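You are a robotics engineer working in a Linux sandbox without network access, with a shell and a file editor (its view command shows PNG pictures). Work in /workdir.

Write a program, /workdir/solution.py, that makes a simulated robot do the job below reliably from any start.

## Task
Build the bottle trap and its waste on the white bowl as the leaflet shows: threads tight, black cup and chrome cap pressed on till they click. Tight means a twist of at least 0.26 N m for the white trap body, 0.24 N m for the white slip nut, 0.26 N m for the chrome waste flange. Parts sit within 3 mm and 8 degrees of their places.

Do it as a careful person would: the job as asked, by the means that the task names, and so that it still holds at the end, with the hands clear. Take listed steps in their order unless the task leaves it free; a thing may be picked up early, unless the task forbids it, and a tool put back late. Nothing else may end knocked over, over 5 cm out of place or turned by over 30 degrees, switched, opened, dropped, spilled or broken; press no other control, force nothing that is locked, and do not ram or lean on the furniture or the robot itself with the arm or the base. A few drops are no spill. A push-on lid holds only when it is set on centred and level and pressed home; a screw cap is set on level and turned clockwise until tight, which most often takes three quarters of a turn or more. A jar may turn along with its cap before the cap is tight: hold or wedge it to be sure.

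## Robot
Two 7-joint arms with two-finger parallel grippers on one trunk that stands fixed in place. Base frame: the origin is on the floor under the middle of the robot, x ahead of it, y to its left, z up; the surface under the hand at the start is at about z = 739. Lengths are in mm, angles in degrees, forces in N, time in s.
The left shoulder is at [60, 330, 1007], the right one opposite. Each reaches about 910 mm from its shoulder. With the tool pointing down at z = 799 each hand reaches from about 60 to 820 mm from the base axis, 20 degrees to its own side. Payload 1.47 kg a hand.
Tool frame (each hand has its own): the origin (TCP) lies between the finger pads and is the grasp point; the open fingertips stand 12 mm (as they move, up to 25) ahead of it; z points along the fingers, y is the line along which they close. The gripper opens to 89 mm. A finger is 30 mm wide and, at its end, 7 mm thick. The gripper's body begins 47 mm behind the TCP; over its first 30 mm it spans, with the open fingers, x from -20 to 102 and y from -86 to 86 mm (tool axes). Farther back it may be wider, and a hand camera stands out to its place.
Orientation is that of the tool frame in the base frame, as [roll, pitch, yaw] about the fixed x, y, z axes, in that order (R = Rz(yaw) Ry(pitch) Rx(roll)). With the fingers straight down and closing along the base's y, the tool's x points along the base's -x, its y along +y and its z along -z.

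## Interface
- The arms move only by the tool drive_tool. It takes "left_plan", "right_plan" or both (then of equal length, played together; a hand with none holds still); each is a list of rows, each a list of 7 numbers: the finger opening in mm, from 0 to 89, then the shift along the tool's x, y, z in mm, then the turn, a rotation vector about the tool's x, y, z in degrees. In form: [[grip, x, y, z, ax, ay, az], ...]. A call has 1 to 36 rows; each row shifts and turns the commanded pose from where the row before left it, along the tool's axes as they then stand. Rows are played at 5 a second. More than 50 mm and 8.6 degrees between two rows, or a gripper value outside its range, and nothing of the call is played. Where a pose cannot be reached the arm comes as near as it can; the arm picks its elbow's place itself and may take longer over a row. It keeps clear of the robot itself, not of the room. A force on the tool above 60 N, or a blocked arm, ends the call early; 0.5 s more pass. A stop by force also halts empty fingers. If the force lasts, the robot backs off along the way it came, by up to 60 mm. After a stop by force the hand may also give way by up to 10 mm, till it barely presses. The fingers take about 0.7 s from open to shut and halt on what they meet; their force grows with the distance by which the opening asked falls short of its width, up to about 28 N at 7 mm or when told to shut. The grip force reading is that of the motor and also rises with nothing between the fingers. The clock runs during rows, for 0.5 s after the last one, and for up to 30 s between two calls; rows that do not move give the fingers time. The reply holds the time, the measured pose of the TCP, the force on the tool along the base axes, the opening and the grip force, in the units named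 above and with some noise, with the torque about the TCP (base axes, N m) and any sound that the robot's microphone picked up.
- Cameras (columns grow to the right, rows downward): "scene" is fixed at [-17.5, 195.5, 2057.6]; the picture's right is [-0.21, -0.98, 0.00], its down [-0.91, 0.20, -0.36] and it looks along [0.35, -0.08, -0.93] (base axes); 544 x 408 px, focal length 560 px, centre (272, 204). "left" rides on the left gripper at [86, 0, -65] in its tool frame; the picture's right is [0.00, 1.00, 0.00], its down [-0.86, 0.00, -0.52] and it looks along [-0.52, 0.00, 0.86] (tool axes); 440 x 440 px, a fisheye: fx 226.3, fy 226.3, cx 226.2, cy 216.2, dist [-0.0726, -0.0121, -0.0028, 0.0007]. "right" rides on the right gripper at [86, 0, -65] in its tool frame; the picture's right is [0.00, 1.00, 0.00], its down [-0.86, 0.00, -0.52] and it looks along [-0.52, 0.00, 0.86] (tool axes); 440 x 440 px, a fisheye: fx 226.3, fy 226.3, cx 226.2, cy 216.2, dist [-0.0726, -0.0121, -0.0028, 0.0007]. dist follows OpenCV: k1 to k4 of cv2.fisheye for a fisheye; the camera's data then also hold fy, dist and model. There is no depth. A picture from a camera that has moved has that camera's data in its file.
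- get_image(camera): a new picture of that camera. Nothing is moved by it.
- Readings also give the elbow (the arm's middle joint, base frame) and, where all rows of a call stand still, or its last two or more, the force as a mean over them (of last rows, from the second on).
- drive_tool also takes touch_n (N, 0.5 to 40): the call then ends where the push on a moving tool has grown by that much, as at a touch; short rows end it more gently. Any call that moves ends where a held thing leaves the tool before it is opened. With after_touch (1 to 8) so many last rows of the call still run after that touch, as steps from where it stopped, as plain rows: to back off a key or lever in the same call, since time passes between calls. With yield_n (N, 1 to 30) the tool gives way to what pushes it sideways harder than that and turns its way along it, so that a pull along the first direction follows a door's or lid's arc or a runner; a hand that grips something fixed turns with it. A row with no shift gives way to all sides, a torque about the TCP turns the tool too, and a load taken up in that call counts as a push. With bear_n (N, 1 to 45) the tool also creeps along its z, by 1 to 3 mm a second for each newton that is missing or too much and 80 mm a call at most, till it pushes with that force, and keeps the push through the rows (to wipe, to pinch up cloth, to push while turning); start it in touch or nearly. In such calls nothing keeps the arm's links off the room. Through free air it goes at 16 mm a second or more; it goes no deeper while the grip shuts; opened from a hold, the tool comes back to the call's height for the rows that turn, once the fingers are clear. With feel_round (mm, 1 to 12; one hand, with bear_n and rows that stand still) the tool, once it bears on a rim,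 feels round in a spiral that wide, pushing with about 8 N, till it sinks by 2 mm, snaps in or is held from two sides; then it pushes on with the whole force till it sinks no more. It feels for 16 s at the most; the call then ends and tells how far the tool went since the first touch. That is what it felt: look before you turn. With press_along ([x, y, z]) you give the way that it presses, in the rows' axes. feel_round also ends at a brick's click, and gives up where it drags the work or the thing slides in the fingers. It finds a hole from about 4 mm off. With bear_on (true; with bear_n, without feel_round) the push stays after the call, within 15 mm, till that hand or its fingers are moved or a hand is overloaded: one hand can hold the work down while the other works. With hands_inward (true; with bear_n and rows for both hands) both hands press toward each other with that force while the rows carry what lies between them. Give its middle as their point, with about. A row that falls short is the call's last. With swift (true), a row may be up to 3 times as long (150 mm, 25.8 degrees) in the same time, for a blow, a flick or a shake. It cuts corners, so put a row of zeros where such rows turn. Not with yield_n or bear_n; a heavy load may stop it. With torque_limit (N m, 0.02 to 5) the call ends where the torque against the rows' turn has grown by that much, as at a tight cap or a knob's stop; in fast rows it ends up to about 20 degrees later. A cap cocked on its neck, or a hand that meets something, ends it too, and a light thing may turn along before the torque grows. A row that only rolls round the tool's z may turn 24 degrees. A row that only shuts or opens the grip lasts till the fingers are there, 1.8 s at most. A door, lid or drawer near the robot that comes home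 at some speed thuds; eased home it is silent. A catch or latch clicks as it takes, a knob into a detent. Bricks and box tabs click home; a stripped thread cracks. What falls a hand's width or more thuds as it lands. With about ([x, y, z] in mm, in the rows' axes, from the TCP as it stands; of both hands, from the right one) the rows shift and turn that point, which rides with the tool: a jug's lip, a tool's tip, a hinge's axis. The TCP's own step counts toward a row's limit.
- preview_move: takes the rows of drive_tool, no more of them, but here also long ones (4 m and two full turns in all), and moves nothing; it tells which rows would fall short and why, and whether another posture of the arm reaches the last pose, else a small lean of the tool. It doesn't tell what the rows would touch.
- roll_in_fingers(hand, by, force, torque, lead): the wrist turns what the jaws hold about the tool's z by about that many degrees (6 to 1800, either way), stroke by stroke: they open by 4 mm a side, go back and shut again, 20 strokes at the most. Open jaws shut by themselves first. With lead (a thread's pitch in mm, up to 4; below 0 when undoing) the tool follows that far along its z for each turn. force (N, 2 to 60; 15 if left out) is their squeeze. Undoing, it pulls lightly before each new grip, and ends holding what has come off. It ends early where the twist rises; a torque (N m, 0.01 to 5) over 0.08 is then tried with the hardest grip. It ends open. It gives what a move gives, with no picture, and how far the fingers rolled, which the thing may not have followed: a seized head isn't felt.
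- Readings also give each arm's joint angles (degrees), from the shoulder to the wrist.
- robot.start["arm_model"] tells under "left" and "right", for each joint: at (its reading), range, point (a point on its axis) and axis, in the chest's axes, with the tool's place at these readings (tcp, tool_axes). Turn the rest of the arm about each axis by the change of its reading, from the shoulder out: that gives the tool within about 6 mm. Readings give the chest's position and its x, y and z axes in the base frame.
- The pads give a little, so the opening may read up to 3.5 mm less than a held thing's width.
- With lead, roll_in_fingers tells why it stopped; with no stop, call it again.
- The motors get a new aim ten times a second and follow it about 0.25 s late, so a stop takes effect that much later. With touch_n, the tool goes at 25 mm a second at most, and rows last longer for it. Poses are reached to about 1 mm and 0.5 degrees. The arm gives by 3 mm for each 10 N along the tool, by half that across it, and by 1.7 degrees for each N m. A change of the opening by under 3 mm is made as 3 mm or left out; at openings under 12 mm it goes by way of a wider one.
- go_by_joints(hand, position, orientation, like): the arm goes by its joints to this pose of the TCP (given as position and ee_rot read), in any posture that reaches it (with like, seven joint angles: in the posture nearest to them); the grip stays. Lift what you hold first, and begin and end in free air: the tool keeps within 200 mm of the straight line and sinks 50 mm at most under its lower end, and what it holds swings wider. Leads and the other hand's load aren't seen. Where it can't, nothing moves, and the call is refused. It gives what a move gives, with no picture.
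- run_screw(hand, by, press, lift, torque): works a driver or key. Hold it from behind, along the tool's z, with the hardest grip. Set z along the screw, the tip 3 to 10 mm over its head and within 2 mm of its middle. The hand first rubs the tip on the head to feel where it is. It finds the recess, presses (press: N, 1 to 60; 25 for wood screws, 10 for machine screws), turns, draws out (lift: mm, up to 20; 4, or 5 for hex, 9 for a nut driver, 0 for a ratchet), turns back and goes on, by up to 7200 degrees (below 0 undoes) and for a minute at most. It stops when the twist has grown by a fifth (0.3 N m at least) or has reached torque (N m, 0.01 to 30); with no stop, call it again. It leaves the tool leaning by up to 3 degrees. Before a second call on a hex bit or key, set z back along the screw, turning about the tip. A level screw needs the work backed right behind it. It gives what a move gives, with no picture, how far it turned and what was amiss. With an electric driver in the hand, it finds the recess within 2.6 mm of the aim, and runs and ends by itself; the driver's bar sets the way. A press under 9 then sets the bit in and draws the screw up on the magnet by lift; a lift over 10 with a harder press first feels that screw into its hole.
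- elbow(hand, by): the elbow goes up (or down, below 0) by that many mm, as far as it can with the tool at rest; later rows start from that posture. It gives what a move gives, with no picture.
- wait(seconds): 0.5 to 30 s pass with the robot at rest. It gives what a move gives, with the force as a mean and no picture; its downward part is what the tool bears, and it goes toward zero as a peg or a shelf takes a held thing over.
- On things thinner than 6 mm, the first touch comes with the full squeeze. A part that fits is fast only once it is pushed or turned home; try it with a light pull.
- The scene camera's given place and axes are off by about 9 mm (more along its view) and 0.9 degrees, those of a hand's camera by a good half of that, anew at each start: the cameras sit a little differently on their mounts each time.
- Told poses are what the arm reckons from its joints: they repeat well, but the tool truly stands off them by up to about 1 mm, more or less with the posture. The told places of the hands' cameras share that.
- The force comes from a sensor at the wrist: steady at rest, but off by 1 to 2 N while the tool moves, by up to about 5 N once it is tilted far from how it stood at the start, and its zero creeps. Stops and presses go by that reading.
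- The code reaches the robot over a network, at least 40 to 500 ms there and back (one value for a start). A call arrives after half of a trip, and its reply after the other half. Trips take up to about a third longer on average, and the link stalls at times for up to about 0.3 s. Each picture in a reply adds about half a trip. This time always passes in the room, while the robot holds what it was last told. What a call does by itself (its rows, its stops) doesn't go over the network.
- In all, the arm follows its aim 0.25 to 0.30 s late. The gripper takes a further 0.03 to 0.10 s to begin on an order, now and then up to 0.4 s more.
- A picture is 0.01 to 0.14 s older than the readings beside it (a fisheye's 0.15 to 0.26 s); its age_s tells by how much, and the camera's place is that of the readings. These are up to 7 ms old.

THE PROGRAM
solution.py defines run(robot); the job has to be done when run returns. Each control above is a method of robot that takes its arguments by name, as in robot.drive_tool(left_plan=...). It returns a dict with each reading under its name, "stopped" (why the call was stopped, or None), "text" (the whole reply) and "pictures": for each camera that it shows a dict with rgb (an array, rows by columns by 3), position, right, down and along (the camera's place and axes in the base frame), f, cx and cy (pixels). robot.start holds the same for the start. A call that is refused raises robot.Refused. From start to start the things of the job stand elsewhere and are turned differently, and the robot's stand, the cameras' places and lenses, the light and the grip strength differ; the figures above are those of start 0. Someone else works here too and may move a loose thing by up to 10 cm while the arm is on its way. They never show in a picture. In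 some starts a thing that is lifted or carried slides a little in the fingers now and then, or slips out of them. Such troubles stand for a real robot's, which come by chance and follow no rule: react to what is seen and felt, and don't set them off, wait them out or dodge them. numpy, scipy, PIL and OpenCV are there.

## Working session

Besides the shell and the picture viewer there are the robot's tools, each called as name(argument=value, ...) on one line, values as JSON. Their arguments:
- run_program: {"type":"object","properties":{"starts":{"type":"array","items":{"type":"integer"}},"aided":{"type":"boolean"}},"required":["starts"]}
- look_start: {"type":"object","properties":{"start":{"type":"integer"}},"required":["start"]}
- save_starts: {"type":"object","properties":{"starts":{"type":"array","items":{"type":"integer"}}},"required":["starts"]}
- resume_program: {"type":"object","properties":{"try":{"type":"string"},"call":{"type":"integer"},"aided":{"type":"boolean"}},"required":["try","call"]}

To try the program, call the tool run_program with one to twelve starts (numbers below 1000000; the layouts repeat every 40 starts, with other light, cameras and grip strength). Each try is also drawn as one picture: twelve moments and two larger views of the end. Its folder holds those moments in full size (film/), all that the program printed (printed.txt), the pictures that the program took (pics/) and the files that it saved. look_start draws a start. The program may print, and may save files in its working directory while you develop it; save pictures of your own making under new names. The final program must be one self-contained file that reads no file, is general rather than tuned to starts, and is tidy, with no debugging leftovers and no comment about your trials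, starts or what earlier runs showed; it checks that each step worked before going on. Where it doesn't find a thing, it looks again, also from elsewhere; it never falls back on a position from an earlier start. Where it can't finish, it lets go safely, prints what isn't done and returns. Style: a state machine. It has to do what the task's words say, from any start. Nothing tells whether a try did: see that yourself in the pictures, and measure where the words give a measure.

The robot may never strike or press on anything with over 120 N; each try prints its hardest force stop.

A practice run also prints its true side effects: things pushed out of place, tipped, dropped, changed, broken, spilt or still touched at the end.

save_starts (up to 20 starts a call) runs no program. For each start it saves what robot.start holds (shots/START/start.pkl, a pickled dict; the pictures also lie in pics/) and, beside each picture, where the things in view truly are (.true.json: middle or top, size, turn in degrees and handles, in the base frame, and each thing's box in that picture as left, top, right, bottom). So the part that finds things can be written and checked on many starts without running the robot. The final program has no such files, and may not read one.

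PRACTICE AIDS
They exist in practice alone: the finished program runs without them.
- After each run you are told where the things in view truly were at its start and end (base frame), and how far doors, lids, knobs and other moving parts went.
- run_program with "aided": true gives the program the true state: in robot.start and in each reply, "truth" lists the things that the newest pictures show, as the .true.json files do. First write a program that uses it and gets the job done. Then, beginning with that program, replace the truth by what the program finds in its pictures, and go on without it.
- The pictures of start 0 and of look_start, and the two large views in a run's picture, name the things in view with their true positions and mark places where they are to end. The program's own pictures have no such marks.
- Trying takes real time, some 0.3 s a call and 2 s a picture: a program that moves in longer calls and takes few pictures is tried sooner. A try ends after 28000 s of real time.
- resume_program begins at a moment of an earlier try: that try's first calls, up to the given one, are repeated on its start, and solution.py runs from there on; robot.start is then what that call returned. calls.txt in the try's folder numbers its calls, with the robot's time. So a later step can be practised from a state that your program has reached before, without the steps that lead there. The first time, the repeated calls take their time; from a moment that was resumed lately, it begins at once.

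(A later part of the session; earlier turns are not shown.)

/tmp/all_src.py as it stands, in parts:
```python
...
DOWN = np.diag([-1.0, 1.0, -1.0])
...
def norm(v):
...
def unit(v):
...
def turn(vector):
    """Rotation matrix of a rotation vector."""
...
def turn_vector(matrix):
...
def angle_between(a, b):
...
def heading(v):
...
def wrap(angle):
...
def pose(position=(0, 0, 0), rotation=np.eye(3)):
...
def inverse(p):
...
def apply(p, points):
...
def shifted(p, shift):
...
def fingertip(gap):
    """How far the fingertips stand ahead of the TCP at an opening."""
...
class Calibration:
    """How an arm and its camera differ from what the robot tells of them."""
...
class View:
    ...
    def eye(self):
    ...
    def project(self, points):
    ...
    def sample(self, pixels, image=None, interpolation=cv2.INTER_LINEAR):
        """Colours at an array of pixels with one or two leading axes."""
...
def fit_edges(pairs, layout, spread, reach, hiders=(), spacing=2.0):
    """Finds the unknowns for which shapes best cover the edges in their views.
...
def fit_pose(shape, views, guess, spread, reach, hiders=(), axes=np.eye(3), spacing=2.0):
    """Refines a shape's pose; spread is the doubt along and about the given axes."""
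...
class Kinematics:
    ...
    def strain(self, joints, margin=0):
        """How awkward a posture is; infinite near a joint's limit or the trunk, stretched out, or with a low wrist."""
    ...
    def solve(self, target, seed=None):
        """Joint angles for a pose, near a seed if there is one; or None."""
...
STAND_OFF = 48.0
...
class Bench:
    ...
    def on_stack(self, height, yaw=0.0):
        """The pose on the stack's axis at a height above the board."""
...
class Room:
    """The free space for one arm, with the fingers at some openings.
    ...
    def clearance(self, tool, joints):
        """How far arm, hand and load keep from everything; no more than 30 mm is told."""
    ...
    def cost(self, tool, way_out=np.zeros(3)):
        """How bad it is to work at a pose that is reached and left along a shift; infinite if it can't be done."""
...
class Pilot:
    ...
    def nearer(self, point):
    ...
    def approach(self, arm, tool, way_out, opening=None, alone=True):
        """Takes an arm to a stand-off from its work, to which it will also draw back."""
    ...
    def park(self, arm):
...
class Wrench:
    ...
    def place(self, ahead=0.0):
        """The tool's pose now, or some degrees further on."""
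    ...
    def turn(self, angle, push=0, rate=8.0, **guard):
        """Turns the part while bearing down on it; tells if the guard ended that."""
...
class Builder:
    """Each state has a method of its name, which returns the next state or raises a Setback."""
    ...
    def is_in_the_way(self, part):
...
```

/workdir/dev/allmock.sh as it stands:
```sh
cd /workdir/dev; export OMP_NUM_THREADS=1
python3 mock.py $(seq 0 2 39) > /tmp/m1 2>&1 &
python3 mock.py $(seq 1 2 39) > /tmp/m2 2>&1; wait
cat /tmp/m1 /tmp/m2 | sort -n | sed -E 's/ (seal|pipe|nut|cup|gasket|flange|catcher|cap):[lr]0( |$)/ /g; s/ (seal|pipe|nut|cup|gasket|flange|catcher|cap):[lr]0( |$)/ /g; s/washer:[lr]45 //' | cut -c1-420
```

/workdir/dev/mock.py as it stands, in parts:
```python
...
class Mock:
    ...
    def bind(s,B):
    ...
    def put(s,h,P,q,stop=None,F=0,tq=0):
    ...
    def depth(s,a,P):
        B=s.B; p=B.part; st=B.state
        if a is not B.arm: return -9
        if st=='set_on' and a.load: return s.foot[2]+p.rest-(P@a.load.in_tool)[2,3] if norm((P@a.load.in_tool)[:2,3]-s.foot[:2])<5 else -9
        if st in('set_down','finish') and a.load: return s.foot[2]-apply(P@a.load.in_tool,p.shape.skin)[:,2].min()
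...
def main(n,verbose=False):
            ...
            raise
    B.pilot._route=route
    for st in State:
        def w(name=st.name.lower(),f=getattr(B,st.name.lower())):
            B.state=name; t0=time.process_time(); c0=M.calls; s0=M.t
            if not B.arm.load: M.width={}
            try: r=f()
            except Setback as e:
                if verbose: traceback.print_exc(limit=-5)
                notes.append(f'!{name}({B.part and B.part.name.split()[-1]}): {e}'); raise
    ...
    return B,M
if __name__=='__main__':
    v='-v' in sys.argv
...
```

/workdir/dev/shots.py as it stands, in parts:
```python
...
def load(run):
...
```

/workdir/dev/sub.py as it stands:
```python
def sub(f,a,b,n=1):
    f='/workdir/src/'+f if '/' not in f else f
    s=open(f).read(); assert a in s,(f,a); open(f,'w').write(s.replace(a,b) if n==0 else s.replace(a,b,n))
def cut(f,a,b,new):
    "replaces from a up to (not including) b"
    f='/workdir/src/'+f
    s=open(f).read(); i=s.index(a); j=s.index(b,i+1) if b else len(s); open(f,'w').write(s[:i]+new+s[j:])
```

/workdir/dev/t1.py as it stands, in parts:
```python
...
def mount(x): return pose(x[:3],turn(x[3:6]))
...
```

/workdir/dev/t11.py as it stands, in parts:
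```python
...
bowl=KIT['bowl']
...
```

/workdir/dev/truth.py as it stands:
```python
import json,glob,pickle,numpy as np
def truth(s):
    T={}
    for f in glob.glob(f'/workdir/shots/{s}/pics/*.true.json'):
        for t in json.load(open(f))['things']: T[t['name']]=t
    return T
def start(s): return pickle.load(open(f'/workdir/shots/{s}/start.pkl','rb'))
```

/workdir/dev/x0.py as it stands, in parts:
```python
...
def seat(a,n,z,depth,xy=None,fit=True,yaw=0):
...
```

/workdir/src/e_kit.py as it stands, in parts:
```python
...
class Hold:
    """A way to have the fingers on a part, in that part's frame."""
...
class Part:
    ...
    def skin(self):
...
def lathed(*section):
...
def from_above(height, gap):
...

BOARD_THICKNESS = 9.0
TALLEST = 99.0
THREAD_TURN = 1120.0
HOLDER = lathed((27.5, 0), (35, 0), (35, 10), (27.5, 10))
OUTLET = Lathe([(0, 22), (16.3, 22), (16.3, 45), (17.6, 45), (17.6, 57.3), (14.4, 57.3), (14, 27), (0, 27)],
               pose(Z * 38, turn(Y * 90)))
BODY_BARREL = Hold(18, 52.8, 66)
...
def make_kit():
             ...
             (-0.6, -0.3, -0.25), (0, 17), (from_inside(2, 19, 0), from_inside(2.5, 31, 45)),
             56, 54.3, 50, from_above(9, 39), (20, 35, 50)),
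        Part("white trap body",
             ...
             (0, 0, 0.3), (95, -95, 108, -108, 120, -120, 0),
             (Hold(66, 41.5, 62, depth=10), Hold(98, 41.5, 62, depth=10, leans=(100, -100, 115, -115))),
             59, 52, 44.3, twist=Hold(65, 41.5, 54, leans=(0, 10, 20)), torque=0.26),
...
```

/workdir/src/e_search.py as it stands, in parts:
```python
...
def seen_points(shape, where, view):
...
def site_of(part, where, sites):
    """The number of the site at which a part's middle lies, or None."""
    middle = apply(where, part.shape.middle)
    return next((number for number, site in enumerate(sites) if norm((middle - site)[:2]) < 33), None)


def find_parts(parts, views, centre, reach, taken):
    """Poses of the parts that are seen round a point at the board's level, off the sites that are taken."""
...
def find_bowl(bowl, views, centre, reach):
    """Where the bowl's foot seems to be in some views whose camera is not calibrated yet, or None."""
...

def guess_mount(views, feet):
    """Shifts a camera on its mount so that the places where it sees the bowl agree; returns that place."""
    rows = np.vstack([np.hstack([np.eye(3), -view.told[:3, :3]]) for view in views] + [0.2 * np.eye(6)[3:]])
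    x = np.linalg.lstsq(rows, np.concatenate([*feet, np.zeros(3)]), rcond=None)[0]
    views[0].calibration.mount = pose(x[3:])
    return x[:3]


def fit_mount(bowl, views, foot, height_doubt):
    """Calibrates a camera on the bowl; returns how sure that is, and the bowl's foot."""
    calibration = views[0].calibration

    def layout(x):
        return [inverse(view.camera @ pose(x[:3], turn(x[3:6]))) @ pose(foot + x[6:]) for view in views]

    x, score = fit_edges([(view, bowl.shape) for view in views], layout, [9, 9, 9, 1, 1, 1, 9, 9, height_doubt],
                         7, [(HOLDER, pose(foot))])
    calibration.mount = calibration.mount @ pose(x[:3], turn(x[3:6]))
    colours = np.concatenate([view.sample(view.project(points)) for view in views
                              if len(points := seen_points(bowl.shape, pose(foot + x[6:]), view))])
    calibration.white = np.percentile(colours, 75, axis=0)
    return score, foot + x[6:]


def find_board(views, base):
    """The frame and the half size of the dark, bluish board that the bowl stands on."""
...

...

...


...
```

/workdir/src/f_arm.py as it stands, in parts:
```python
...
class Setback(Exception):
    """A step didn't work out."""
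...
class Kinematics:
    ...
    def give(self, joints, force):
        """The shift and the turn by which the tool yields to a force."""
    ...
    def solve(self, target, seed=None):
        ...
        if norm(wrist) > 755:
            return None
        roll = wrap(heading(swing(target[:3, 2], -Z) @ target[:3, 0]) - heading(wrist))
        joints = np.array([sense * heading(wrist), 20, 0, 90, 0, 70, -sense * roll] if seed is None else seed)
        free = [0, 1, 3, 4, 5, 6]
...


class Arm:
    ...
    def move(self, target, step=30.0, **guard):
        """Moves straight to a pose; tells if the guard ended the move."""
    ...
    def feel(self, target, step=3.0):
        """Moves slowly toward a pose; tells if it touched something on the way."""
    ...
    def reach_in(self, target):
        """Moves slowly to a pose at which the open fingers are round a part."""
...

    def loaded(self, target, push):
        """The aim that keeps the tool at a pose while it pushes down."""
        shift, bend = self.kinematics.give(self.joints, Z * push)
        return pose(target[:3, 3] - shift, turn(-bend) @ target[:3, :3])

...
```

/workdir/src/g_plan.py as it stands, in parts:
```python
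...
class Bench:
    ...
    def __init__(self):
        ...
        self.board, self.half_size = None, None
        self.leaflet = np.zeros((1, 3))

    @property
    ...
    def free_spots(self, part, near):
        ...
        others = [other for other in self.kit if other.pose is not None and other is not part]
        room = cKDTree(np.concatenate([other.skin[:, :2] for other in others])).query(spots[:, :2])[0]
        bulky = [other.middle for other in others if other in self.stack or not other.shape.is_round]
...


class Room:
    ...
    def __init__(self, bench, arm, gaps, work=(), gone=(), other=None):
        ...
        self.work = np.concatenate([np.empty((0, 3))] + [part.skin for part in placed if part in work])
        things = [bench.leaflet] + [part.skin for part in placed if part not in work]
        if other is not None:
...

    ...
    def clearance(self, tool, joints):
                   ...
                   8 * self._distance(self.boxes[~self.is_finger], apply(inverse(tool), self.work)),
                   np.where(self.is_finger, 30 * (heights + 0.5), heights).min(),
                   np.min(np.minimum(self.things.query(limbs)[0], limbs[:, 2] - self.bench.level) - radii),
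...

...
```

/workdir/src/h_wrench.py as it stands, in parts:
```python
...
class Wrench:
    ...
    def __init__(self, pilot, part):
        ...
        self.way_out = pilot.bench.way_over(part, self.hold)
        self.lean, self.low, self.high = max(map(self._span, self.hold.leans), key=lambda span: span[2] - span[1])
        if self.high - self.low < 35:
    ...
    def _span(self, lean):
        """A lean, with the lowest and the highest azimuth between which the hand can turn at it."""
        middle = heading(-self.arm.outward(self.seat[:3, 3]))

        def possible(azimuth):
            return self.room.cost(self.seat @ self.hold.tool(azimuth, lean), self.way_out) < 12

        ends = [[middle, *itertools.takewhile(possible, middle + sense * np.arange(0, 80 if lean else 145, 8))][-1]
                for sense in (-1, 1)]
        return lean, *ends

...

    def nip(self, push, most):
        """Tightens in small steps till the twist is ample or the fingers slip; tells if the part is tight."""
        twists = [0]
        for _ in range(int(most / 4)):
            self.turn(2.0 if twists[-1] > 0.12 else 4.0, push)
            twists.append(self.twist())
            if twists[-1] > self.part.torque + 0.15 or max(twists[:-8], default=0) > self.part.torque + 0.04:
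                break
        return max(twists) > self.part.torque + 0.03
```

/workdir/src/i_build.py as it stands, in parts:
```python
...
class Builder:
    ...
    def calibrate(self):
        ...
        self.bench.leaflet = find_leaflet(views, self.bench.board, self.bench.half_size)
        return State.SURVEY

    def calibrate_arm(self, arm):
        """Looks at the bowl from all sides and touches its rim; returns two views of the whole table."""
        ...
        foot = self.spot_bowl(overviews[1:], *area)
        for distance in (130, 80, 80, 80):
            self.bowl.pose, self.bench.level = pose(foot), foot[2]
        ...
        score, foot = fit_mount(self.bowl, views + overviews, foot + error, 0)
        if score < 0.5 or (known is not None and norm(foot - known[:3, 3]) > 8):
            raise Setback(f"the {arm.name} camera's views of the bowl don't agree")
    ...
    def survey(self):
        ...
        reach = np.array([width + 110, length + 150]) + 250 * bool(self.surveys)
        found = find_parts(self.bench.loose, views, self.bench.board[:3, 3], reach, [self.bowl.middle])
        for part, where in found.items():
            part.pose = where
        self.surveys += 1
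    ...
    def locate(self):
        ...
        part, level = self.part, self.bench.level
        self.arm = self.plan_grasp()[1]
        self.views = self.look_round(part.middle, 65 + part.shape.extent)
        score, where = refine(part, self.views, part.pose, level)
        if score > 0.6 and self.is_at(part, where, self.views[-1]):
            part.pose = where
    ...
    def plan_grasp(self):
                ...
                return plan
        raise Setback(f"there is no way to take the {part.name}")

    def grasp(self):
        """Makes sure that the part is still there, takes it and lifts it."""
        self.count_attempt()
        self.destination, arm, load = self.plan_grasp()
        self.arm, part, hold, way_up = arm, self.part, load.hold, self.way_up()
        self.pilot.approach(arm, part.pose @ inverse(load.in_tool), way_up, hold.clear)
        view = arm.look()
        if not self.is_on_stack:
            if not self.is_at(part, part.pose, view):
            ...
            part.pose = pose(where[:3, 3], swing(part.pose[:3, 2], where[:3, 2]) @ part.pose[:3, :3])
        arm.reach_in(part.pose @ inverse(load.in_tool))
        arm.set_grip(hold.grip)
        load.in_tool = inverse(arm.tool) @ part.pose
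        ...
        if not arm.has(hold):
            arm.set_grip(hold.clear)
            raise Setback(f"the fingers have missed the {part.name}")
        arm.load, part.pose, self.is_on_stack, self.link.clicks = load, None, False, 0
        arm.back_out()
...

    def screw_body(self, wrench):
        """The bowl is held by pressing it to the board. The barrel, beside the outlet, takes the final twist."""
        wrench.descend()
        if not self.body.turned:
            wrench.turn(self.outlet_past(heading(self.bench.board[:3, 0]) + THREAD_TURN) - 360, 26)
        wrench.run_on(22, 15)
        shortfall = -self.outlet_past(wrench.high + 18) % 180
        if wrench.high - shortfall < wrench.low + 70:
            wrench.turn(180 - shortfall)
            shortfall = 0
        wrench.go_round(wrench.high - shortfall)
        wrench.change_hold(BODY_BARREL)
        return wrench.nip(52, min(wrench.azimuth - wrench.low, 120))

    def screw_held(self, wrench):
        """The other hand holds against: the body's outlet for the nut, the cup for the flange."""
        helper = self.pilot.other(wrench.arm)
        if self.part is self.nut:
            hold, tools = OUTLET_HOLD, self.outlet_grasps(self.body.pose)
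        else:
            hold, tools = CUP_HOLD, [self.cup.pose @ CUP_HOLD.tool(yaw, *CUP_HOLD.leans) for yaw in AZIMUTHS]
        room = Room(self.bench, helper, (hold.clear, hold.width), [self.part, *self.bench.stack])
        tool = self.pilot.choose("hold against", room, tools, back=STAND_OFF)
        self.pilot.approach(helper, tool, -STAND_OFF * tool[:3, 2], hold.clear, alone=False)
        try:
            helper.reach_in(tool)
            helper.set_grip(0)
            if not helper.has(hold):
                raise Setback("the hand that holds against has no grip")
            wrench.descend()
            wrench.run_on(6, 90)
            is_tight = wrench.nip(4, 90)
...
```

View /workdir/dev/v.png

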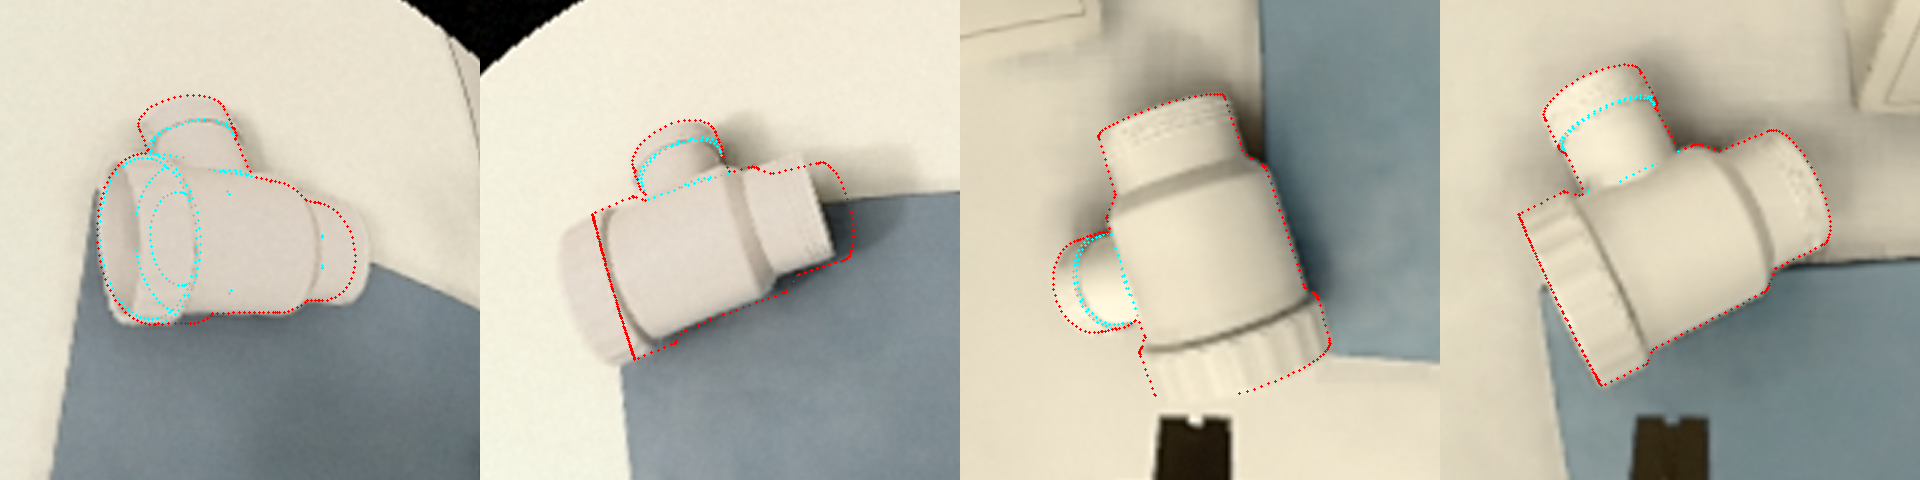

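```bash
cd /workdir/dev && cp -r ../src ../old/src_022 && cat > e1.py <<'E'
from sub import *
sub('g_plan.py','30 * (heights + 0.5)','12 * (heights + 2.5)')
sub('e_kit.py','''(Hold(66, 41.5, 62, depth=10), Hold(98, 41.5, 62, depth=10, leans=(100, -100, 115, -115))),''',
'''(Hold(66, 41.5, 62, depth=10), Hold(98, 41.5, 62, depth=10, leans=(100, -100, 115, -115)),
              Hold(17, 59, 74, depth=10, leans=(95, -95, 110, -110, 125, -125))),''')
sub('e_kit.py','OUTLET = Lathe','PEG = lathed((0, 0), (12, 0), (12, 16), (0, 16)).skin + [-115, 79, 0]\nOUTLET = Lathe')
sub('g_plan.py','''        self.leaflet = np.zeros((1, 3))
''','''        self.leaflet, self.peg = np.zeros((2, 1, 3))
''')
sub('g_plan.py','''cKDTree(np.concatenate([other.skin[:, :2] for other in others])).query''','''cKDTree(np.vstack([self.peg, *(other.skin for other in others)])[:, :2]).query''')
sub('g_plan.py','things = [bench.leaflet] +','things = [bench.leaflet, bench.peg] +')
sub('i_build.py','''        return State.SURVEY

    def calibrate_arm''','''        self.bench.peg = apply(self.bench.board, PEG)
        return State.SURVEY

    def calibrate_arm''')
sub('e_search.py','''    middle = apply(where, part.shape.middle)
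    return next((number for number, site in enumerate(sites) if norm((middle - site)[:2]) < 33), None)''',
'''    return next(iter(np.flatnonzero(norm((sites - apply(where, part.shape.middle))[:, :2]) < 33)), None)''')
sub('i_build.py','''        found = find_parts(self.bench.loose, views, self.bench.board[:3, 3], reach, [self.bowl.middle])
        for part, where in found.items():
''','''        taken = [self.bowl.middle, *(point for point in self.bench.leaflet[::5] if point[2] > self.bench.level + 80)]
        for part, where in find_parts(self.bench.loose, views, self.bench.board[:3, 3], reach, taken).items():
''')
cut('e_search.py','def guess_mount','def fit_mount','''def guess_mount(views, feet):
    """Shifts a camera on its mount so that most places where it sees the bowl agree; returns that place."""
    rows = np.vstack([np.hstack([np.eye(3), -view.told[:3, :3]]) for view in views] + [0.2 * np.eye(6)[3:]])
    targets, weights = np.concatenate([*feet, np.zeros(3)]), np.ones(len(rows))
    for _ in range(20):
        x = np.linalg.lstsq(rows * weights[:, None], targets * weights, rcond=None)[0]
        weights[:-3] = np.repeat(1 / np.hypot(1, norm((rows @ x - targets)[:-3].reshape(-1, 3)) / 3), 3)
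    views[0].calibration.mount = pose(x[3:])
    return x[:3]


''')
cut('e_search.py','def fit_mount','def find_board','''def fit_mount(bowl, views, foot, height_doubt):
    """Calibrates a camera on the bowl; returns how sure that is, and the bowl's foot."""
    calibration, spread = views[0].calibration, [9, 9, 9, 1, 1, 1, 9, 9, height_doubt]

    def layout(x):
        return [inverse(view.camera @ pose(x[:3], turn(x[3:6]))) @ pose(foot + x[6:]) for view in views]

    for reach in (9, 7, 5):
        x, score = fit_edges([(view, bowl.shape) for view in views], layout, spread, reach, [(HOLDER, pose(foot))])
        calibration.mount, foot = calibration.mount @ pose(x[:3], turn(x[3:6])), foot + x[6:]
    colours = np.concatenate([view.sample(view.project(points)) for view in views
                              if len(points := seen_points(bowl.shape, pose(foot), view))])
    calibration.white = np.percentile(colours, 75, axis=0)
    return score, foot


''')
E
PYTHONPATH=. python3 e1.py && cat > t14.py <<'E'
from t11 import *
def calib(run,k):
    S=load(run)[7*k:7*k+7]; V=[s['v'] for s in S]; old=V[0].calibration.mount; c=Calibration(); c.white=np.percentile(V[2].rgb,85,axis=(0,1))
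    for v in V: v.calibration=c
    t=np.array(S[-1]['T']['white trap bowl']['centre'])-Z*28
    foot=t+[3,-3,2]; feet=[]
    for i in range(4):
        c.mount=np.eye(4); feet.append(find_bowl(bowl,[V[3+i]],foot,(35,35))); foot=guess_mount(V[3:4+i],feet)
    g=foot-t; t0=time.time()
    sc,foot=fit_mount(bowl,V[3:]+V[:3],foot,9); print(run,k,'guess',g,'%.2f'%sc,foot-t,c.mount[:3,3]-old[:3,3],turn_vector(c.mount)-turn_vector(old),'%.1fs'%(time.time()-t0),np.array([fit_pose(bowl.shape,[v],pose(foot),[0]*6,1,[(HOLDER,pose(foot))])[1] for v in V]))
for r in sys.argv[1:]:
    for k in (0,1): calib('022_start'+r,k)
E
export OMP_NUM_THREADS=1; (python3 t14.py 31 24 0 1 3 6 > /tmp/a &  python3 t14.py 9 13 17 22 28 36 > /tmp/b; wait; cat /tmp/a /tmp/b)
```

```text
022_start31 0 guess [-1.6   1.07  6.42] 0.86 [-1.67  0.83  5.95] [ 0.68 -1.94 -3.93] [ 0.01  0.24 -0.16] 0.5s [0.85 0.89 0.86 0.89 0.77 0.87 0.88]
022_start31 1 guess [ 0.12 -1.12  1.02] 0.91 [ 0.22 -1.13 -0.11] [ 0.04 -0.35  0.27] [-0.05 -0.01 -0.  ] 0.4s [0.89 0.88 0.9  0.89 0.93 0.89 0.93]
022_start24 0 guess [ 0.57  0.07 -2.35] 0.89 [-0.78  0.9   2.98] [ 0.08  1.43 -1.6 ] [ 0.13 -0.02 -0.05] 0.4s [0.94 0.89 0.85 0.9  0.87 0.88 0.91]
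022_start24 1 guess [ 0.73  1.63 -3.41] 0.79 [-0.29  1.01 -0.06] [ 0.17 -0.59  0.54] [-0.06 -0.05  0.03] 0.4s [0.7  0.71 0.82 0.81 0.81 0.82 0.82]
022_start0 0 guess [ 0.35  0.53 -2.37] 0.80 [0.37 0.61 2.89] [-0.02  1.87 -1.66] [ 0.27  0.01 -0.02] 0.4s [0.84 0.72 0.82 0.8  0.8  0.79 0.82]
022_start0 1 guess [ 0.47 -0.14  0.66] 0.89 [ 0.39 -0.33  0.6 ] [ 0.    0.23 -0.23] [ 0.03 -0.    0.01] 0.4s [0.95 0.87 0.83 0.9  0.88 0.9  0.91]
022_start1 0 guess [-0.02  0.48  2.53] 0.91 [-0.22  0.43  1.  ] [-0.01  0.24 -0.25] [ 0.03  0.   -0.  ] 0.4s [0.93 0.85 0.84 0.91 0.93 0.93 0.94]
022_start1 1 guess [ 0.03  0.94 -1.49] 0.90 [0.01 0.93 0.63] [-0.06 -0.71  0.65] [-0.1   0.02 -0.02] 0.4s [0.93 0.85 0.86 0.91 0.9  0.92 0.93]
022_start3 0 guess [-0.31  1.53  3.33] 0.91 [-1.01  1.72  6.2 ] [ 0.28  4.53 -5.02] [ 0.43 -0.09 -0.07] 0.4s [0.92 0.86 0.9  0.9  0.89 0.91 0.94]
022_start3 1 guess [  2.78   2.47 -10.77] 0.91 [-0.09  0.44  1.75] [-0.07  1.11 -1.33] [0.1  0.02 0.03] 0.4s [0.96 0.87 0.9  0.9  0.93 0.89 0.93]
022_start6 0 guess [ 0.9  -1.04 -2.2 ] 0.90 [ 0.27 -0.55  0.72] [-0.01  0.16 -0.15] [ 0.01  0.   -0.01] 0.4s [0.92 0.87 0.89 0.91 0.86 0.92 0.92]
022_start6 1 guess [ 2.    0.38 -7.73] 0.87 [-0.76 -1.14  3.81] [-0.15  2.3  -2.76] [0.18 0.04 0.05] 0.4s [0.85 0.8  0.88 0.87 0.88 0.9  0.88]
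022_start9 0 guess [ 0.18 -0.11 -8.52] 0.92 [ 0.23 -0.27 -3.65] [ 0.18 -2.88  3.58] [-0.22 -0.07  0.24] 0.5s [0.92 0.93 0.   0.91 0.93 0.93 0.93]
022_start9 1 guess [0.16 0.01 0.86] 0.81 [-0.12 -0.3   3.73] [-0.21  3.14 -3.04] [ 0.4   0.07 -0.04] 0.4s [0.71 0.   0.84 0.79 0.82 0.83 0.84]
022_start13 0 guess [1.11 0.33 2.87] 0.86 [1.17 0.23 1.54] [-0.07  0.76 -0.53] [0.14 0.02 0.03] 0.4s [0.91 0.84 0.72 0.89 0.88 0.86 0.88]
022_start13 1 guess [ 0.65 -0.13  2.11] 0.88 [ 0.73 -0.25 -3.03] [ 0.12 -3.77  3.22] [-0.56 -0.04  0.03] 0.4s [0.86 0.81 0.87 0.9  0.87 0.92 0.9 ]
022_start17 0 guess [0.9  0.81 0.95] 0.91 [0.81 0.71 3.15] [-0.07  2.35 -2.18] [ 0.32  0.03 -0.07] 0.4s [0.92 0.88 0.86 0.9  0.94 0.91 0.92]
022_start17 1 guess [ 0.35 -1.05 -2.54] 0.84 [ 0.1  -1.15  3.32] [ 0.04  2.34 -2.21] [ 0.32 -0.02  0.  ] 0.4s [0.9  0.81 0.8  0.85 0.83 0.82 0.88]
022_start22 0 guess [ 0.08  0.43 -2.67] 0.91 [0.01 0.27 0.21] [-0.   -0.23  0.22] [-0.04  0.   -0.01] 0.4s [0.95 0.91 0.85 0.91 0.91 0.92 0.91]
022_start22 1 guess [-1.09 -0.2  -1.17] 0.88 [-1.22 -0.35 -2.53] [ 0.26 -2.44  2.03] [-0.37 -0.08  0.03] 0.4s [0.84 0.81 0.88 0.87 0.86 0.92 0.91]
022_start28 0 guess [-0.3   0.34 -0.55] 0.90 [-0.92  0.68  2.07] [ 0.04  1.2  -1.37] [ 0.1  -0.01 -0.04] 0.4s [0.95 0.9  0.85 0.87 0.91 0.91 0.92]
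022_start28 1 guess [  3.97   1.81 -13.53] 0.90 [0.49 0.29 0.71] [-0.05 -0.07  0.1 ] [-0.02  0.02 -0.02] 0.4s [0.87 0.86 0.91 0.92 0.9  0.91 0.9 ]
022_start36 0 guess [ 0.53 -0.35 -6.69] 0.79 [ 0.37 -0.37  0.82] [ 0.11  0.09 -0.42] [-0.03 -0.03 -0.06] 0.4s [0.89 0.81 0.67 0.78 0.79 0.82 0.8 ]
022_start36 1 guess [ 0.27 -0.18  4.76] 0.91 [ 0.29 -0.36  1.56] [-0.03  0.72 -0.63] [ 0.11  0.01 -0.  ] 0.4s [0.9  0.88 0.87 0.92 0.91 0.91 0.92]
```

```bash
cd /workdir/dev && for r in 0 1 36; do echo; echo R$r; sed -n '/== screw body/,/== aim_outlet/p' ../runs/022_start$r/log.txt | grep -E "twist|wrench" | awk '{printf "%s@%s ", $2, $4}' | cut -c1-900; done; sed -n '/== screw body/,/== aim_outlet/p' ../runs/022_start1/log.txt | tail -42 | cut -c1-150
```

```text
R0
left@11.027476016282378 -0.00@0 0.00@284 0.00@572 0.00@860 -0.00@1135 0.24@1139 0.17@1141 0.21@1143 0.15@1145 0.18@1147 0.18@1149 0.16@1151 0.20@1153 0.23@1155 0.21@1157 0.20@1159 0.17@1161 0.17@1163 0.17@1165 0.20@1167 0.20@1169 0.09@1171 0.29@1175 0.25@1177 0.18@1179 0.17@1181 0.21@1183 0.17@1185 0.23@1187 0.20@1189 0.19@1191 0.23@1193 0.20@1195 0.18@1197 0.21@1199 

R1
left@9.024607657774766 -0.01@0 0.00@281 -0.00@569 0.00@857 -0.00@1134 0.25@1138 0.30@1140 0.31@1142 0.37@1144 0.47@1146 

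R36
right@-291.6315756336305 0.01@0 -0.00@0 -0.01@0 0.00@288 -0.00@576 -0.01@864 0.01@1131 0.02@1135 0.02@1139 0.00@1143 0.04@1147 0.02@1151 right@-291.6315756336305 0.01@1151 -0.02@1155 0.32@1159 0.34@1161 0.34@1163 0.39@1165 0.34@1167 0.46@1169 
    . 192 350s l _bear<release 4 [535.3  88.6 885.2] F [-0.1 -0.3 -1. ] Tz -0.01 g 41.6  j3=38
    . 193 351s l set_grip<release 1 [535.4  88.4 885.3] F [ 0.3 -0.2 -1. ] Tz -0.01 g 54.0  j3=38
    . 194 355s l roll<go_round 13 [535.2  88.3 885.2] F [ 0.3 -0.3 -1. ] Tz -0.01 g 54.0  j3=-2
   twist 0.00 turned 281
    . 195 357s l set_grip<_bear 1 [535.2  88.3 885.5] F [ 0.3 -0.3 -0.9] Tz -0.01 g 42.0  j3=-2
    . 196 358s l _bear<turn 4 [535.5  88.1 885.1] F [-0.7  0.  18.1] Tz -0.01 g 42.0  j3=-2
    . 197 368s l turn<run_on 36 [535.6  88.3 883. ] F [ 0.8  0.1 19.6] Tz 0.05 g 42.0  j3=41
    . 198 369s l _bear<release 4 [535.5  88.3 883.2] F [ 0.6 -0.2 -0.5] Tz -0.01 g 42.0  j3=41
    . 199 370s l set_grip<release 1 [535.4  88.3 883.1] F [ 0.5  0.  -0.6] Tz -0.01 g 54.0  j3=41
    . 200 374s l roll<go_round 13 [535.4  88.4 883.2] F [ 0.3 -0.3 -0.6] Tz -0.01 g 54.0  j3=-0
   twist -0.00 turned 569
    . 201 376s l set_grip<_bear 1 [535.4  88.4 883.3] F [ 0.4 -0.2 -0.6] Tz -0.01 g 42.0  j3=-0
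    . 202 377s l _bear<turn 4 [535.5  88.2 883.1] F [-0.3 -0.1 17.6] Tz -0.01 g 42.0  j3=-0
    . 203 388s l turn<run_on 36 [535.9  88.  880.6] F [ 0.9  0.4 19.9] Tz 0.05 g 42.0  j3=43
    . 204 390s l _bear<release 4 [535.4  88.1 880.7] F [ 0.4 -0.1 -0.3] Tz 0.00 g 42.0  j3=43
    . 205 391s l set_grip<release 1 [535.4  88.1 880.7] F [ 0.5 -0.1 -0.5] Tz -0.01 g 53.6  j3=43
    . 206 394s l roll<go_round 13 [535.3  88.3 881.3] F [ 0.2  0.1 -0.4] Tz -0.01 g 53.6  j3=1
   twist 0.00 turned 857
    . 207 396s l set_grip<_bear 1 [535.1  88.2 881.5] F [ 0.4 -0.1 -0.7] Tz -0.01 g 41.6  j3=1
    . 208 398s l _bear<turn 4 [535.2  88.1 881.3] F [-0.5 -0.2 18.1] Tz 0.00 g 41.6  j3=1
    . 209 406s l turn<run_on 26 [535.5  87.8 879.9] F [ 1.   0.5 19.7] Tz 0.04 g 41.6  j3=31
    . 210 415s l turn<run_on 30 [535.7  87.7 879.6] F [ 0.4 -0.3 -0.3] Tz -0.01 g 41.6  j3=43 stopped in row 30 (left hand): the torque grew by the am
    . 211 416s l set_grip<release 1 [535.7  87.7 879.5] F [ 0.4 -0.4 -0.5] Tz -0.01 g 53.6  j3=43
    . 212 419s l roll<go_round 10 [535.8  87.6 879.4] F [ 0.8  0.  -0.7] Tz 0.00 g 53.6  j3=9
    . 213 421s l set_grip<change_hold 1 [536.5  88.  878.8] F [ 0.4  0.  -0.4] Tz -0.01 g 65.6  j3=9
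    . 214 423s l reach_in<descend 10 [535.4  88.6 830.6] F [ 0.5 -0.2 -0.5] Tz -0.01 g 65.6  j3=8
   twist -0.00 turned 1134
    . 215 425s l set_grip<_bear 1 [535.7  88.3 831.1] F [ 0.1 -0.2  1.9] Tz 0.00 g 52.8  j3=8
    . 216 428s l _bear<turn 9 [536.   88.1 827.4] F [-1.3  0.3 41.9] Tz -0.03 g 52.8  j3=8
    . 217 429s l turn<nip 1 [536.1  88.2 827.4] F [-1.4  0.8 42. ] Tz 0.24 g 52.8  j3=9
   twist 0.25 turned 1138
    . 218 430s l turn<nip 1 [536.2  88.2 827.4] F [-1.3  0.5 41.8] Tz 0.29 g 52.8  j3=9
   twist 0.30 turned 1140
    . 219 431s l turn<nip 1 [536.3  88.2 827.4] F [-0.8  1.  41.8] Tz 0.30 g 52.8  j3=10
   twist 0.31 turned 1142
    . 220 432s l turn<nip 1 [536.4  88.3 827.4] F [-0.8  0.9 41.8] Tz 0.36 g 52.8  j3=10
   twist 0.37 turned 1144
    . 221 434s l turn<nip 1 [536.5  88.4 827.4] F [-0.8  0.9 41.8] Tz 0.46 g 52.8  j3=10
   twist 0.47 turned 1146
    . 222 436s l _bear<release 9 [536.1  88.1 830.2] F [ 0.5 -0.3 -0.5] Tz -0.01 g 52.8  j3=10
    . 223 438s l set_grip<release 1 [536.3  88.  830.5] F [ 0.4 -0.3 -0.5] Tz -0.01 g 65.6  j3=10
== aim_outlet body 223 438s real 913
```

```bash
cd /workdir/dev && cat > e2.py <<'E'
from sub import *
sub('i_build.py','if score < 0.5 or (known','if score < 0.72 - 0.05 * self.setbacks or (known')
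sub('i_build.py','for distance in (130, 80, 80, 80):','for distance in (130, 80, 80, 80, 80):')
sub('e_kit.py','''BOARD_THICKNESS = 9.0
''','''def wedge_pose(side, lean):
    """The tool's pose on the bowl as the corners of the half open fingers meet its wall from some side."""
    rotation = turn(Z * 180) @ DOWN @ turn(-Y * lean)
    return pose(rotation=turn(Z * side)) @ pose([16, 0, 28] - rotation @ [-14, 0, fingertip(WEDGE_GAP) - 1], rotation)


WEDGE_GAP = 43.0
BOARD_THICKNESS = 9.0
''')
sub('f_arm.py','''    def loaded(self, target, push):
        """The aim that keeps the tool at a pose while it pushes down."""
        shift, bend = self.kinematics.give(self.joints, Z * push)
''','''    def loaded(self, target, push, against=Z):
        """The aim that keeps the tool at a pose while it pushes against some direction."""
        shift, bend = self.kinematics.give(self.joints, against * push)
''')
cut('h_wrench.py','    def nip',None,'''    def nip(self, push, most):
        """Tightens in small steps till the twist is ample or the fingers slip; tells if the part is tight."""
        twists, steady = [0, 0], [0]
        while most > 0 and steady[-1] < self.part.torque + 0.11 and max(steady[:-6], default=0) < self.part.torque + 0.04:
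            step = 1.5 if twists[-1] > 0.12 else 3.0
            self.turn(step, push)
            twists.append(self.twist())
            steady.append(min(twists[-2:]))
            most -= step
        return max(steady) > self.part.torque + 0.02


''')
cut('i_build.py','    def screw_body','    def screw_held','''    def screw_body(self, wrench):
        """The bowl is pressed to the board, and at last wedged. The barrel, beside the outlet, takes the final twist."""
        helper = self.pilot.other(wrench.arm)
        sides = [side for side in np.arange(wrench.low + 30, wrench.high - 11, 8) if abs(side - wrench.middle) > 45]
        room = Room(self.bench, helper, [WEDGE_GAP], gone=[self.body, *self.bench.stack])
        wedges = [wrench.seat @ pose(-Z * self.body.home) @ wedge_pose(side, lean) for side in sides for lean in (36, 31)]
        wedge = self.pilot.choose("wedge the bowl", room, wedges, back=STAND_OFF)
        outward = unit(-wedge[:3, 2] * [1, 1, 0])
        azimuth = wrench.middle + wrap(heading(outward) - wrench.middle) + 12
        wrench.descend()
        if not self.body.turned:
            wrench.turn(self.outlet_past(azimuth + 240 + THREAD_TURN) - 360, 26)
        wrench.run_on(22, 50)
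        wrench.turn(max(self.outlet_past(azimuth + 188) - 10, 0))
        wrench.go_round(azimuth + wrap(self.outlet_past(azimuth + 198)))
        wrench.change_hold(BODY_BARREL)
        wrench.bear(28)
        clear = shifted(wedge, 8 * outward)
        self.pilot.approach(helper, clear, 30 * outward - STAND_OFF * wedge[:3, 2], WEDGE_GAP, alone=False)
        try:
            helper.reach_in(clear)
            if not helper.feel(shifted(wedge, -8 * outward)):
                raise Setback("the hand that wedges hasn't met the bowl")
            helper.move(helper.loaded(helper.tool, 26, outward), 3)
            is_tight = wrench.nip(28, 32)
        finally:
            helper.move(clear, 5)
        self.pilot.park(helper)
        return is_tight

''')
sub('h_wrench.py','_bear(','bear(',0)
sub('h_wrench.py','''        middle = heading(-self.arm.outward(self.seat[:3, 3]))

''','')
sub('h_wrench.py','''        ends = [[middle, *itertools.takewhile(possible, middle + sense * np.arange(0, 80 if lean else 145, 8))][-1]
                for sense in (-1, 1)]
        return lean, *ends''','''        ways = [self.middle + sense * np.arange(0, 97 if lean else 145, 8) for sense in (-1, 1)]
        return lean, *([self.middle, *itertools.takewhile(possible, way)][-1] for way in ways)''')
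sub('h_wrench.py','''        self.lean, self.low,''','''        self.middle = heading(-self.arm.outward(self.seat[:3, 3]))
        self.lean, self.low,''')
sub('e_kit.py','from_above(9, 39), (20, 35, 50)),','from_above(9, 39), (12, 20, 30, 42, 52)),')
sub('i_build.py','''        self.arm = self.plan_grasp()[1]
''','''        plan = self.plan_grasp()
        self.arm = plan[1] if plan else self.pilot.nearer(part.middle)
''')
sub('i_build.py','if score > 0.6 and self.is_at','if score > 0.68 and self.is_at')
sub('i_build.py','''        raise Setback(f"there is no way to take the {part.name}")

    def grasp''','''        return None

    def grasp''')
sub('i_build.py','''        self.destination, arm, load = self.plan_grasp()
''','''        plan = self.plan_grasp()
        if plan is None:
            self.part.pose = None
            raise Setback(f"there is no way to take the {self.part.name}")
        self.destination, arm, load = plan
''')
sub('i_build.py','''way_up, hold.clear)
        view = arm.look()
''','''way_up, max(hold.clear, 40))
        view = arm.look()
''')
sub('i_build.py','''        arm.reach_in(part.pose @ inverse(load.in_tool))
''','''        arm.set_grip(hold.clear)
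        arm.reach_in(part.pose @ inverse(load.in_tool))
''')
sub('/workdir/dev/mock.py',"        if a is not B.arm: return -9\n","        if a is not B.arm: return 16-norm((apply(P,[-14,0,fingertip(43)-1])-s.foot)[:2]) if st=='screw' and p is B.body else -9\n")
sub('/workdir/dev/mock.py',"    B.pilot._route=route\n","""    B.pilot._route=route
    ch=B.pilot.choose
    def choose(why,room,*a,**k):
        r=ch(why,room,*a,**k)
        if 'wedge' in why: notes.append('W%.0f/%.1f/%d'%(angle_between(r[:3,2],-Z),room.cost(r,-48*r[:3,2]),sum(room.cost(t,-48*t[:3,2])<99 for t in a[0])))
        return r
    B.pilot.choose=choose
""")
E
PYTHONPATH=. python3 e2.py && export OMP_NUM_THREADS=1 && timeout 570 sh allmock.sh
```

```text
(no output)
```

```bash
cat /tmp/m1 /tmp/m2 | sort -n | sed -E 's/ (seal|pipe|nut|cup|gasket|flange|catcher|cap):[lr]0( |$)/ /g; s/ (seal|pipe|nut|cup|gasket|flange|catcher|cap):[lr]0( |$)/ /g; s/washer:[lr]45 //' | cut -c1-220; pgrep -f mock.py
```

```text
0 OK cpu 37 t 988 calls 663 pics 98 body:l75 W31/2.1/2 nut:l10 catcher:l0 
1 OK cpu 33 t 986 calls 666 pics 98 body:l-85 W31/0.9/11 cup:l10 cap:l0
2 OK cpu 49 t 1057 calls 696 pics 102 body:l75 W31/0.8/4 pipe:l10 nut:l10 cup:r-119* cup:l75 flange:r10 catcher:l20 cap:l20
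3 OK cpu 45 t 1061 calls 696 pics 98 body:l100 W31/3.0/2 pipe:l20 nut:l10 cup:r-44 gasket:r45 flange:l20 catcher:l30 cap:l20
4 OK cpu 30 t 977 calls 656 pics 98 body:l75 W31/1.2/6 flange:r0 
5 OK cpu 30 t 983 calls 666 pics 98 body:l75 W31/1.0/10 flange:l0 
6 OK cpu 48 t 1054 calls 689 pics 98 body:l75 W31/4.5/2 pipe:r20 nut:r20 cup:r20 gasket:l45 flange:l20 catcher:l20 cap:l20
7 FAIL cpu 20 t 588 calls 383 pics 54 body:l-74 W31/1.0/16 !screw(body): there is no clear way for the right arm
8 OK cpu 35 t 1002 calls 682 pics 102 pipe:l0* body:l-85 W36/4.7/2 flange:l0 
9 OK cpu 41 t 1027 calls 687 pics 102 pipe:r0* body:r-85 W31/1.7/7 nut:r-9 flange:r-19 catcher:l10 
10 OK cpu 29 t 992 calls 669 pics 98 body:l75 W31/1.7/4 flange:l0 
11 OK cpu 45 t 1000 calls 662 pics 98 body:l100 W31/1.0/10 pipe:r10 nut:r10 cup:r10 flange:r10 catcher:r10 cap:r10
12 OK cpu 41 t 1021 calls 682 pics 102 pipe:r0* body:l75 W31/1.2/7 nut:r-9 gasket:l45 
13 OK cpu 33 t 1017 calls 675 pics 98 seal:r45 body:l-85 W31/1.8/8 gasket:l45 
14 FAIL cpu 16 t 338 calls 238 pics 54 body:r-74 !screw(body): there is no way to wedge the bowl
15 OK cpu 29 t 978 calls 661 pics 98 body:r100 W31/3.0/3 cup:l20 cap:l0
16 OK cpu 38 t 1002 calls 667 pics 98 body:l75 W31/1.0/12 nut:l-19 catcher:l10 
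17 OK cpu 41 t 1042 calls 688 pics 102 seal:r45 pipe:r0* body:l75 W31/2.3/7 cup:r-9 catcher:l10 
18 OK cpu 41 t 1229 calls 818 pics 114 pipe:r0* body:l-74 W31/2.9/2 !screw(body): the right arm doesn't reach there W36/4.4/2 flange:r0 
19 OK cpu 35 t 1006 calls 688 pics 102 pipe:l0* body:l-85 W31/3.0/2 cup:l-9 catcher:l20 cap:l10
20 FAIL cpu 17 t 362 calls 258 pics 58 pipe:r0* body:l75 !screw(body): there is no way to wedge the bowl
21 OK cpu 35 t 993 calls 664 pics 98 body:l75 W31/1.9/5 nut:l-9 cup:l-19 cap:l0
22 OK cpu 39 t 1004 calls 663 pics 98 body:l75 W31/2.8/7 nut:l-9 cup:r-19 cap:r0
23 FAIL cpu 32 t 731 calls 470 pics 79 pipe:r0* body:r-74 W31/1.9/9 !screw(nut): there is no clear way for the right arm
24 OK cpu 56 t 1148 calls 759 pics 106 pipe:r0* body:l110* body:l100 W31/1.0/10 pipe:r20 nut:l20 cup:r20 gasket:r45 flange:r20 catcher:r20 cap:r20
25 OK cpu 36 t 1031 calls 693 pics 102 pipe:r0* body:l60 W31/5.3/1 flange:r0 
26 FAIL cpu 14 t 340 calls 237 pics 54 body:l75 !screw(body): there is no way to wedge the bowl
27 FAIL cpu 15 t 592 calls 383 pics 54 body:l86 W31/2.7/1 !screw(body): the right arm doesn't reach there
28 FAIL cpu 16 t 342 calls 236 pics 54 body:r-59 !screw(body): there is no way to wedge the bowl
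29 OK cpu 36 t 997 calls 667 pics 98 body:l86 W31/1.8/11 pipe:l-19 nut:l-9 catcher:l0 
30 OK cpu 36 t 994 calls 661 pics 98 body:r-74 W31/2.7/9 cup:l10 cap:r0
31 OK cpu 54 t 1111 calls 725 pics 102 seal:l45 pipe:r10* body:l75 W31/1.0/6 pipe:r20 nut:r10 cup:r10 gasket:r45 flange:r20 catcher:r20 cap:r20
```

```bash
cd /workdir/dev && cat > t15.py <<'E'
from mock import *
def setup(n):
    M=Mock(n); M.pointing=False; M.width={}; B=Builder(M); M.bind(B); b=B.bench
    for p in b.kit: p.pose=M.P[p.name]
    b.level=M.foot[2]; b.board=M.board; b.half_size=np.array([319,149.]); b.leaflet=M.leaf; b.peg=apply(b.board,PEG)
    for a in B.pilot.arms: M.put(a.name,a.home,a.kinematics.solve(a.home)); B.link.readings=M.r; a.aim=M.aim[a.name]=a.home
    return B,M
if __name__=='__main__':
  for n in map(int,sys.argv[1:]):
    B,M=setup(n); b=B.bench; b.stack=b.kit[:2]; b.kit[1].pose=pose(M.foot+Z*50); B.body.pose=b.on_stack(44.3)
    if B.is_in_the_way(b.kit[3]): b.kit[3].pose=None
    main=B.pilot.nearer(M.foot); h=B.pilot.other(main); room=Room(b,h,[43],gone=b.kit[:3]); empty=Room(b,h,[43],gone=b.kit); line=''
    mid=heading(-h.outward(M.foot))
    for lean in (22,27,31,36):
        for d in range(-60,181,10):
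            t=pose(M.foot)@wedge_pose(mid-d*h.side,lean); q=h.kinematics.solve(t)
            if q is None or h.kinematics.strain(q,4)==np.inf: c='.'
            elif empty.clearance(t,q)<3: c='L'
            elif room.clearance(t,q)<3: c='p'
            else: c=room.cost(t,-48*t[:3,2]); c='%d'%min(c,9) if c<99 else 'o'
            line+=c
        line+='  '
    print('%2d'%n,main.name[0],'%4.0f %4.0f'%tuple(M.foot[:2]),'sh%3.0f'%abs(wrap(mid-heading(-main.outward(M.foot)))),line)
E
export OMP_NUM_THREADS=1; python3 t15.py $(seq 0 39)
```

```text
 0 l  539  106 sh 67 45pppp.5333300011o.......  5pppp...5ppp10012........  pppp.....ppp10012........  pppp.....ppp3112o........  
 1 l  536   88 sh 68 11112...2110000012o......  1111.....11000001o.......  1112.....21100002o.......  2223.....32221123........  
 2 l  602    0 sh 63 001123.33211000012o......  00112...765400001o.......  0113.....ppp10012o.......  2245.....ppp21124........  
 3 l  670   65 sh 56 111112.2211456...........  111116.76414pp...........  11112...p634pp...........  22223...ppp5pp...........  
 4 r  532  -13 sh 70 10112...2110000000112oo..  1112.....2100000001oo....  2334.....2111100012o.....  5556.....322222121o......  
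 5 l  499  111 sh 72 11113...311000001pp......  1122.....110000015.......  1245.....21100001o.......  23pp.....32221123o.......  
 6 l  640   28 sh 59 011112.223pppppp.........  00112...24pppppp.........  01123...35pppppp.........  2236.....6pppppp.........  
 7 l  468    1 sh 78 0112.....225ppppppppppppp  0112.....22pppppppppppppp  1112.....22pppppppppppppp  2334o...532ppppppppppp...  
 8 l  496  106 sh 72 11112...21100000012o.....  1122.....110000012o......  4445.....211000012.......  pppp.....32221121o.......  
 9 r  451  -87 sh 79 11112...2110000000012oooo  1112.....21000000012o....  1112.....2111000001o.....  2224.....3222211012......  
10 l  523   57 sh 70 00112...32100000011oo....  0122.....5420000012......  0345.....pp3100012o......  2ppp.....ppp211112.......  
11 r  630  -53 sh 60 ppppp5.211110012.........  ppppp...21100012.........  ppppp...2111011o.........  pppp.....322223o.........  
12 r  532  -26 sh 70 44554...211011234332oo...  pppp.....2101134444o.....  pppp.....211123444o......  pppp.....322223455o......  
13 r  512  -36 sh 72 10114...2110000000112oo..  4112.....2100000001oo....  5233.....2111110012o.....  5pp6.....355443111o......  
14 r  611  -11 sh 62 pppp45.7642234555o.......  pppp4...p6554ppp7........  pppp.....ppppppp7........  pppp.....pppppppp........  
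15 l  543   74 sh 68 pp312...3211000012o......  pp31.....543100012.......  pp32.....ppp21001o.......  pp43.....ppp42123........  
16 l  545    5 sh 68 30112...21105ppp5012oo...  3012.....210ppppp12o.....  3112.....211ppppp12......  3223.....322ppppp2o......  
17 r  500  -45 sh 73 44323...6421000000012ooo.  4432.....42100000012o....  5433.....5211000012o.....  5543.....522222111o......  
18 l  519   31 sh 71 3pppp...3110000000112o...  4ppp.....2100000001oo....  4ppp.....2110000012o.....  5ppp.....322211102o......  
19 l  535   31 sh 69 00112...443332331012o....  0012.....pppp444112o.....  1122.....pppppp422o......  5553.....pppppp543.......  
20 l  555   53 sh 67 011125.pppp54pppp6o......  01113...pppppppppp.......  0112.....ppppppppp.......  2223.....pppppppp........  
21 l  446   72 sh 80 1112.....pppppppppp5332oo  1112.....pppppppppp65oo..  1112.....pppppppppp6o....  2223.....ppppppppppp.....  
22 r  494  -77 sh 73 24ppp...235pppppppppp....  35pp.....35ppppppppp.....  35pp.....24pppppppp......  35pp.....34pppppppp......  
23 l  523    3 sh 71 0011.....2100000000112ooo  0012.....51001111112oo...  0112.....7221444441o.....  2223.....p655ppppp2o.....  
24 r  658  -22 sh 58 011112.21111011o.........  10112...2110011o.........  21112...2111112..........  2222.....222233..........  
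25 l  507    9 sh 73 0012.....22110000000256oo  0012.....655510000013op..  0134.....pppp1000012o....  22pp.....pppp111122o.....  
26 r  608  -48 sh 62 001125.pppppppppp........  00112...ppppppppp........  0111.....ppppppp.........  2223.....ppppppp.........  
27 l  518   30 sh 71 025p.....p44432110112oo..  026p.....ppppp52211oo....  12pp.....pppppp3223o.....  33pp.....pppppp444o......  
28 r  673  -34 sh 56 111113.pppppppp..........  411124.pppppppp..........  p1112...ppppppp..........  p2224...ppppppp..........  
29 l  476   75 sh 76 0112.....111110000012oo..  1112.....21111000012o....  1112.....3211100012o.....  2223.....543222111o......  
30 r  563  -39 sh 66 00112...2112223444o......  0122.....2233ppppp.......  0245.....2333ppppp.......  24pp.....3445pppp........  
31 r  660  -37 sh 57 011112.21111012..........  00112...2110012..........  01112...2111112..........  2222.....222234..........  
32 r  448  -19 sh 81 0112.....2110000000001223  1112.....211000000001244p  1112.....2111000000024oop  2223o...5322221110124oo..  
33 r  471 -116 sh 75 pp412...21100000012o.....  pp43.....211111101o......  pp44.....212444412o......  ppp5.....323pppp3o.......  
34 r  575  -78 sh 64 001122.2211000012........  00112...211000013........  0111.....1111101o........  2223.....3222223.........  
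35 l  685   30 sh 56 111112.35ppppp6..........  111122.46pppppo..........  11123...ppppppo..........  22267...pppppp...........  
36 r  578   -1 sh 65 43224...531000014ppp.....  4322.....31000004pp......  p432.....41111003p.......  p433.....42222213p.......  
37 r  556  -42 sh 67 11112...41100000012......  5311.....110000012o......  p312.....21100001o.......  p323.....32222223o.......  
38 l  493   50 sh 74 0012.....2115ppp4pppppppp  0112.....312ppppppppp....  1112.....423pppppppp.....  2223.....434ppppp6p......  
39 l  540   58 sh 69 00112...32100000012o.....  0011.....620000012o......  0112.....p41000012.......  2223.....p5221123o.......  
```

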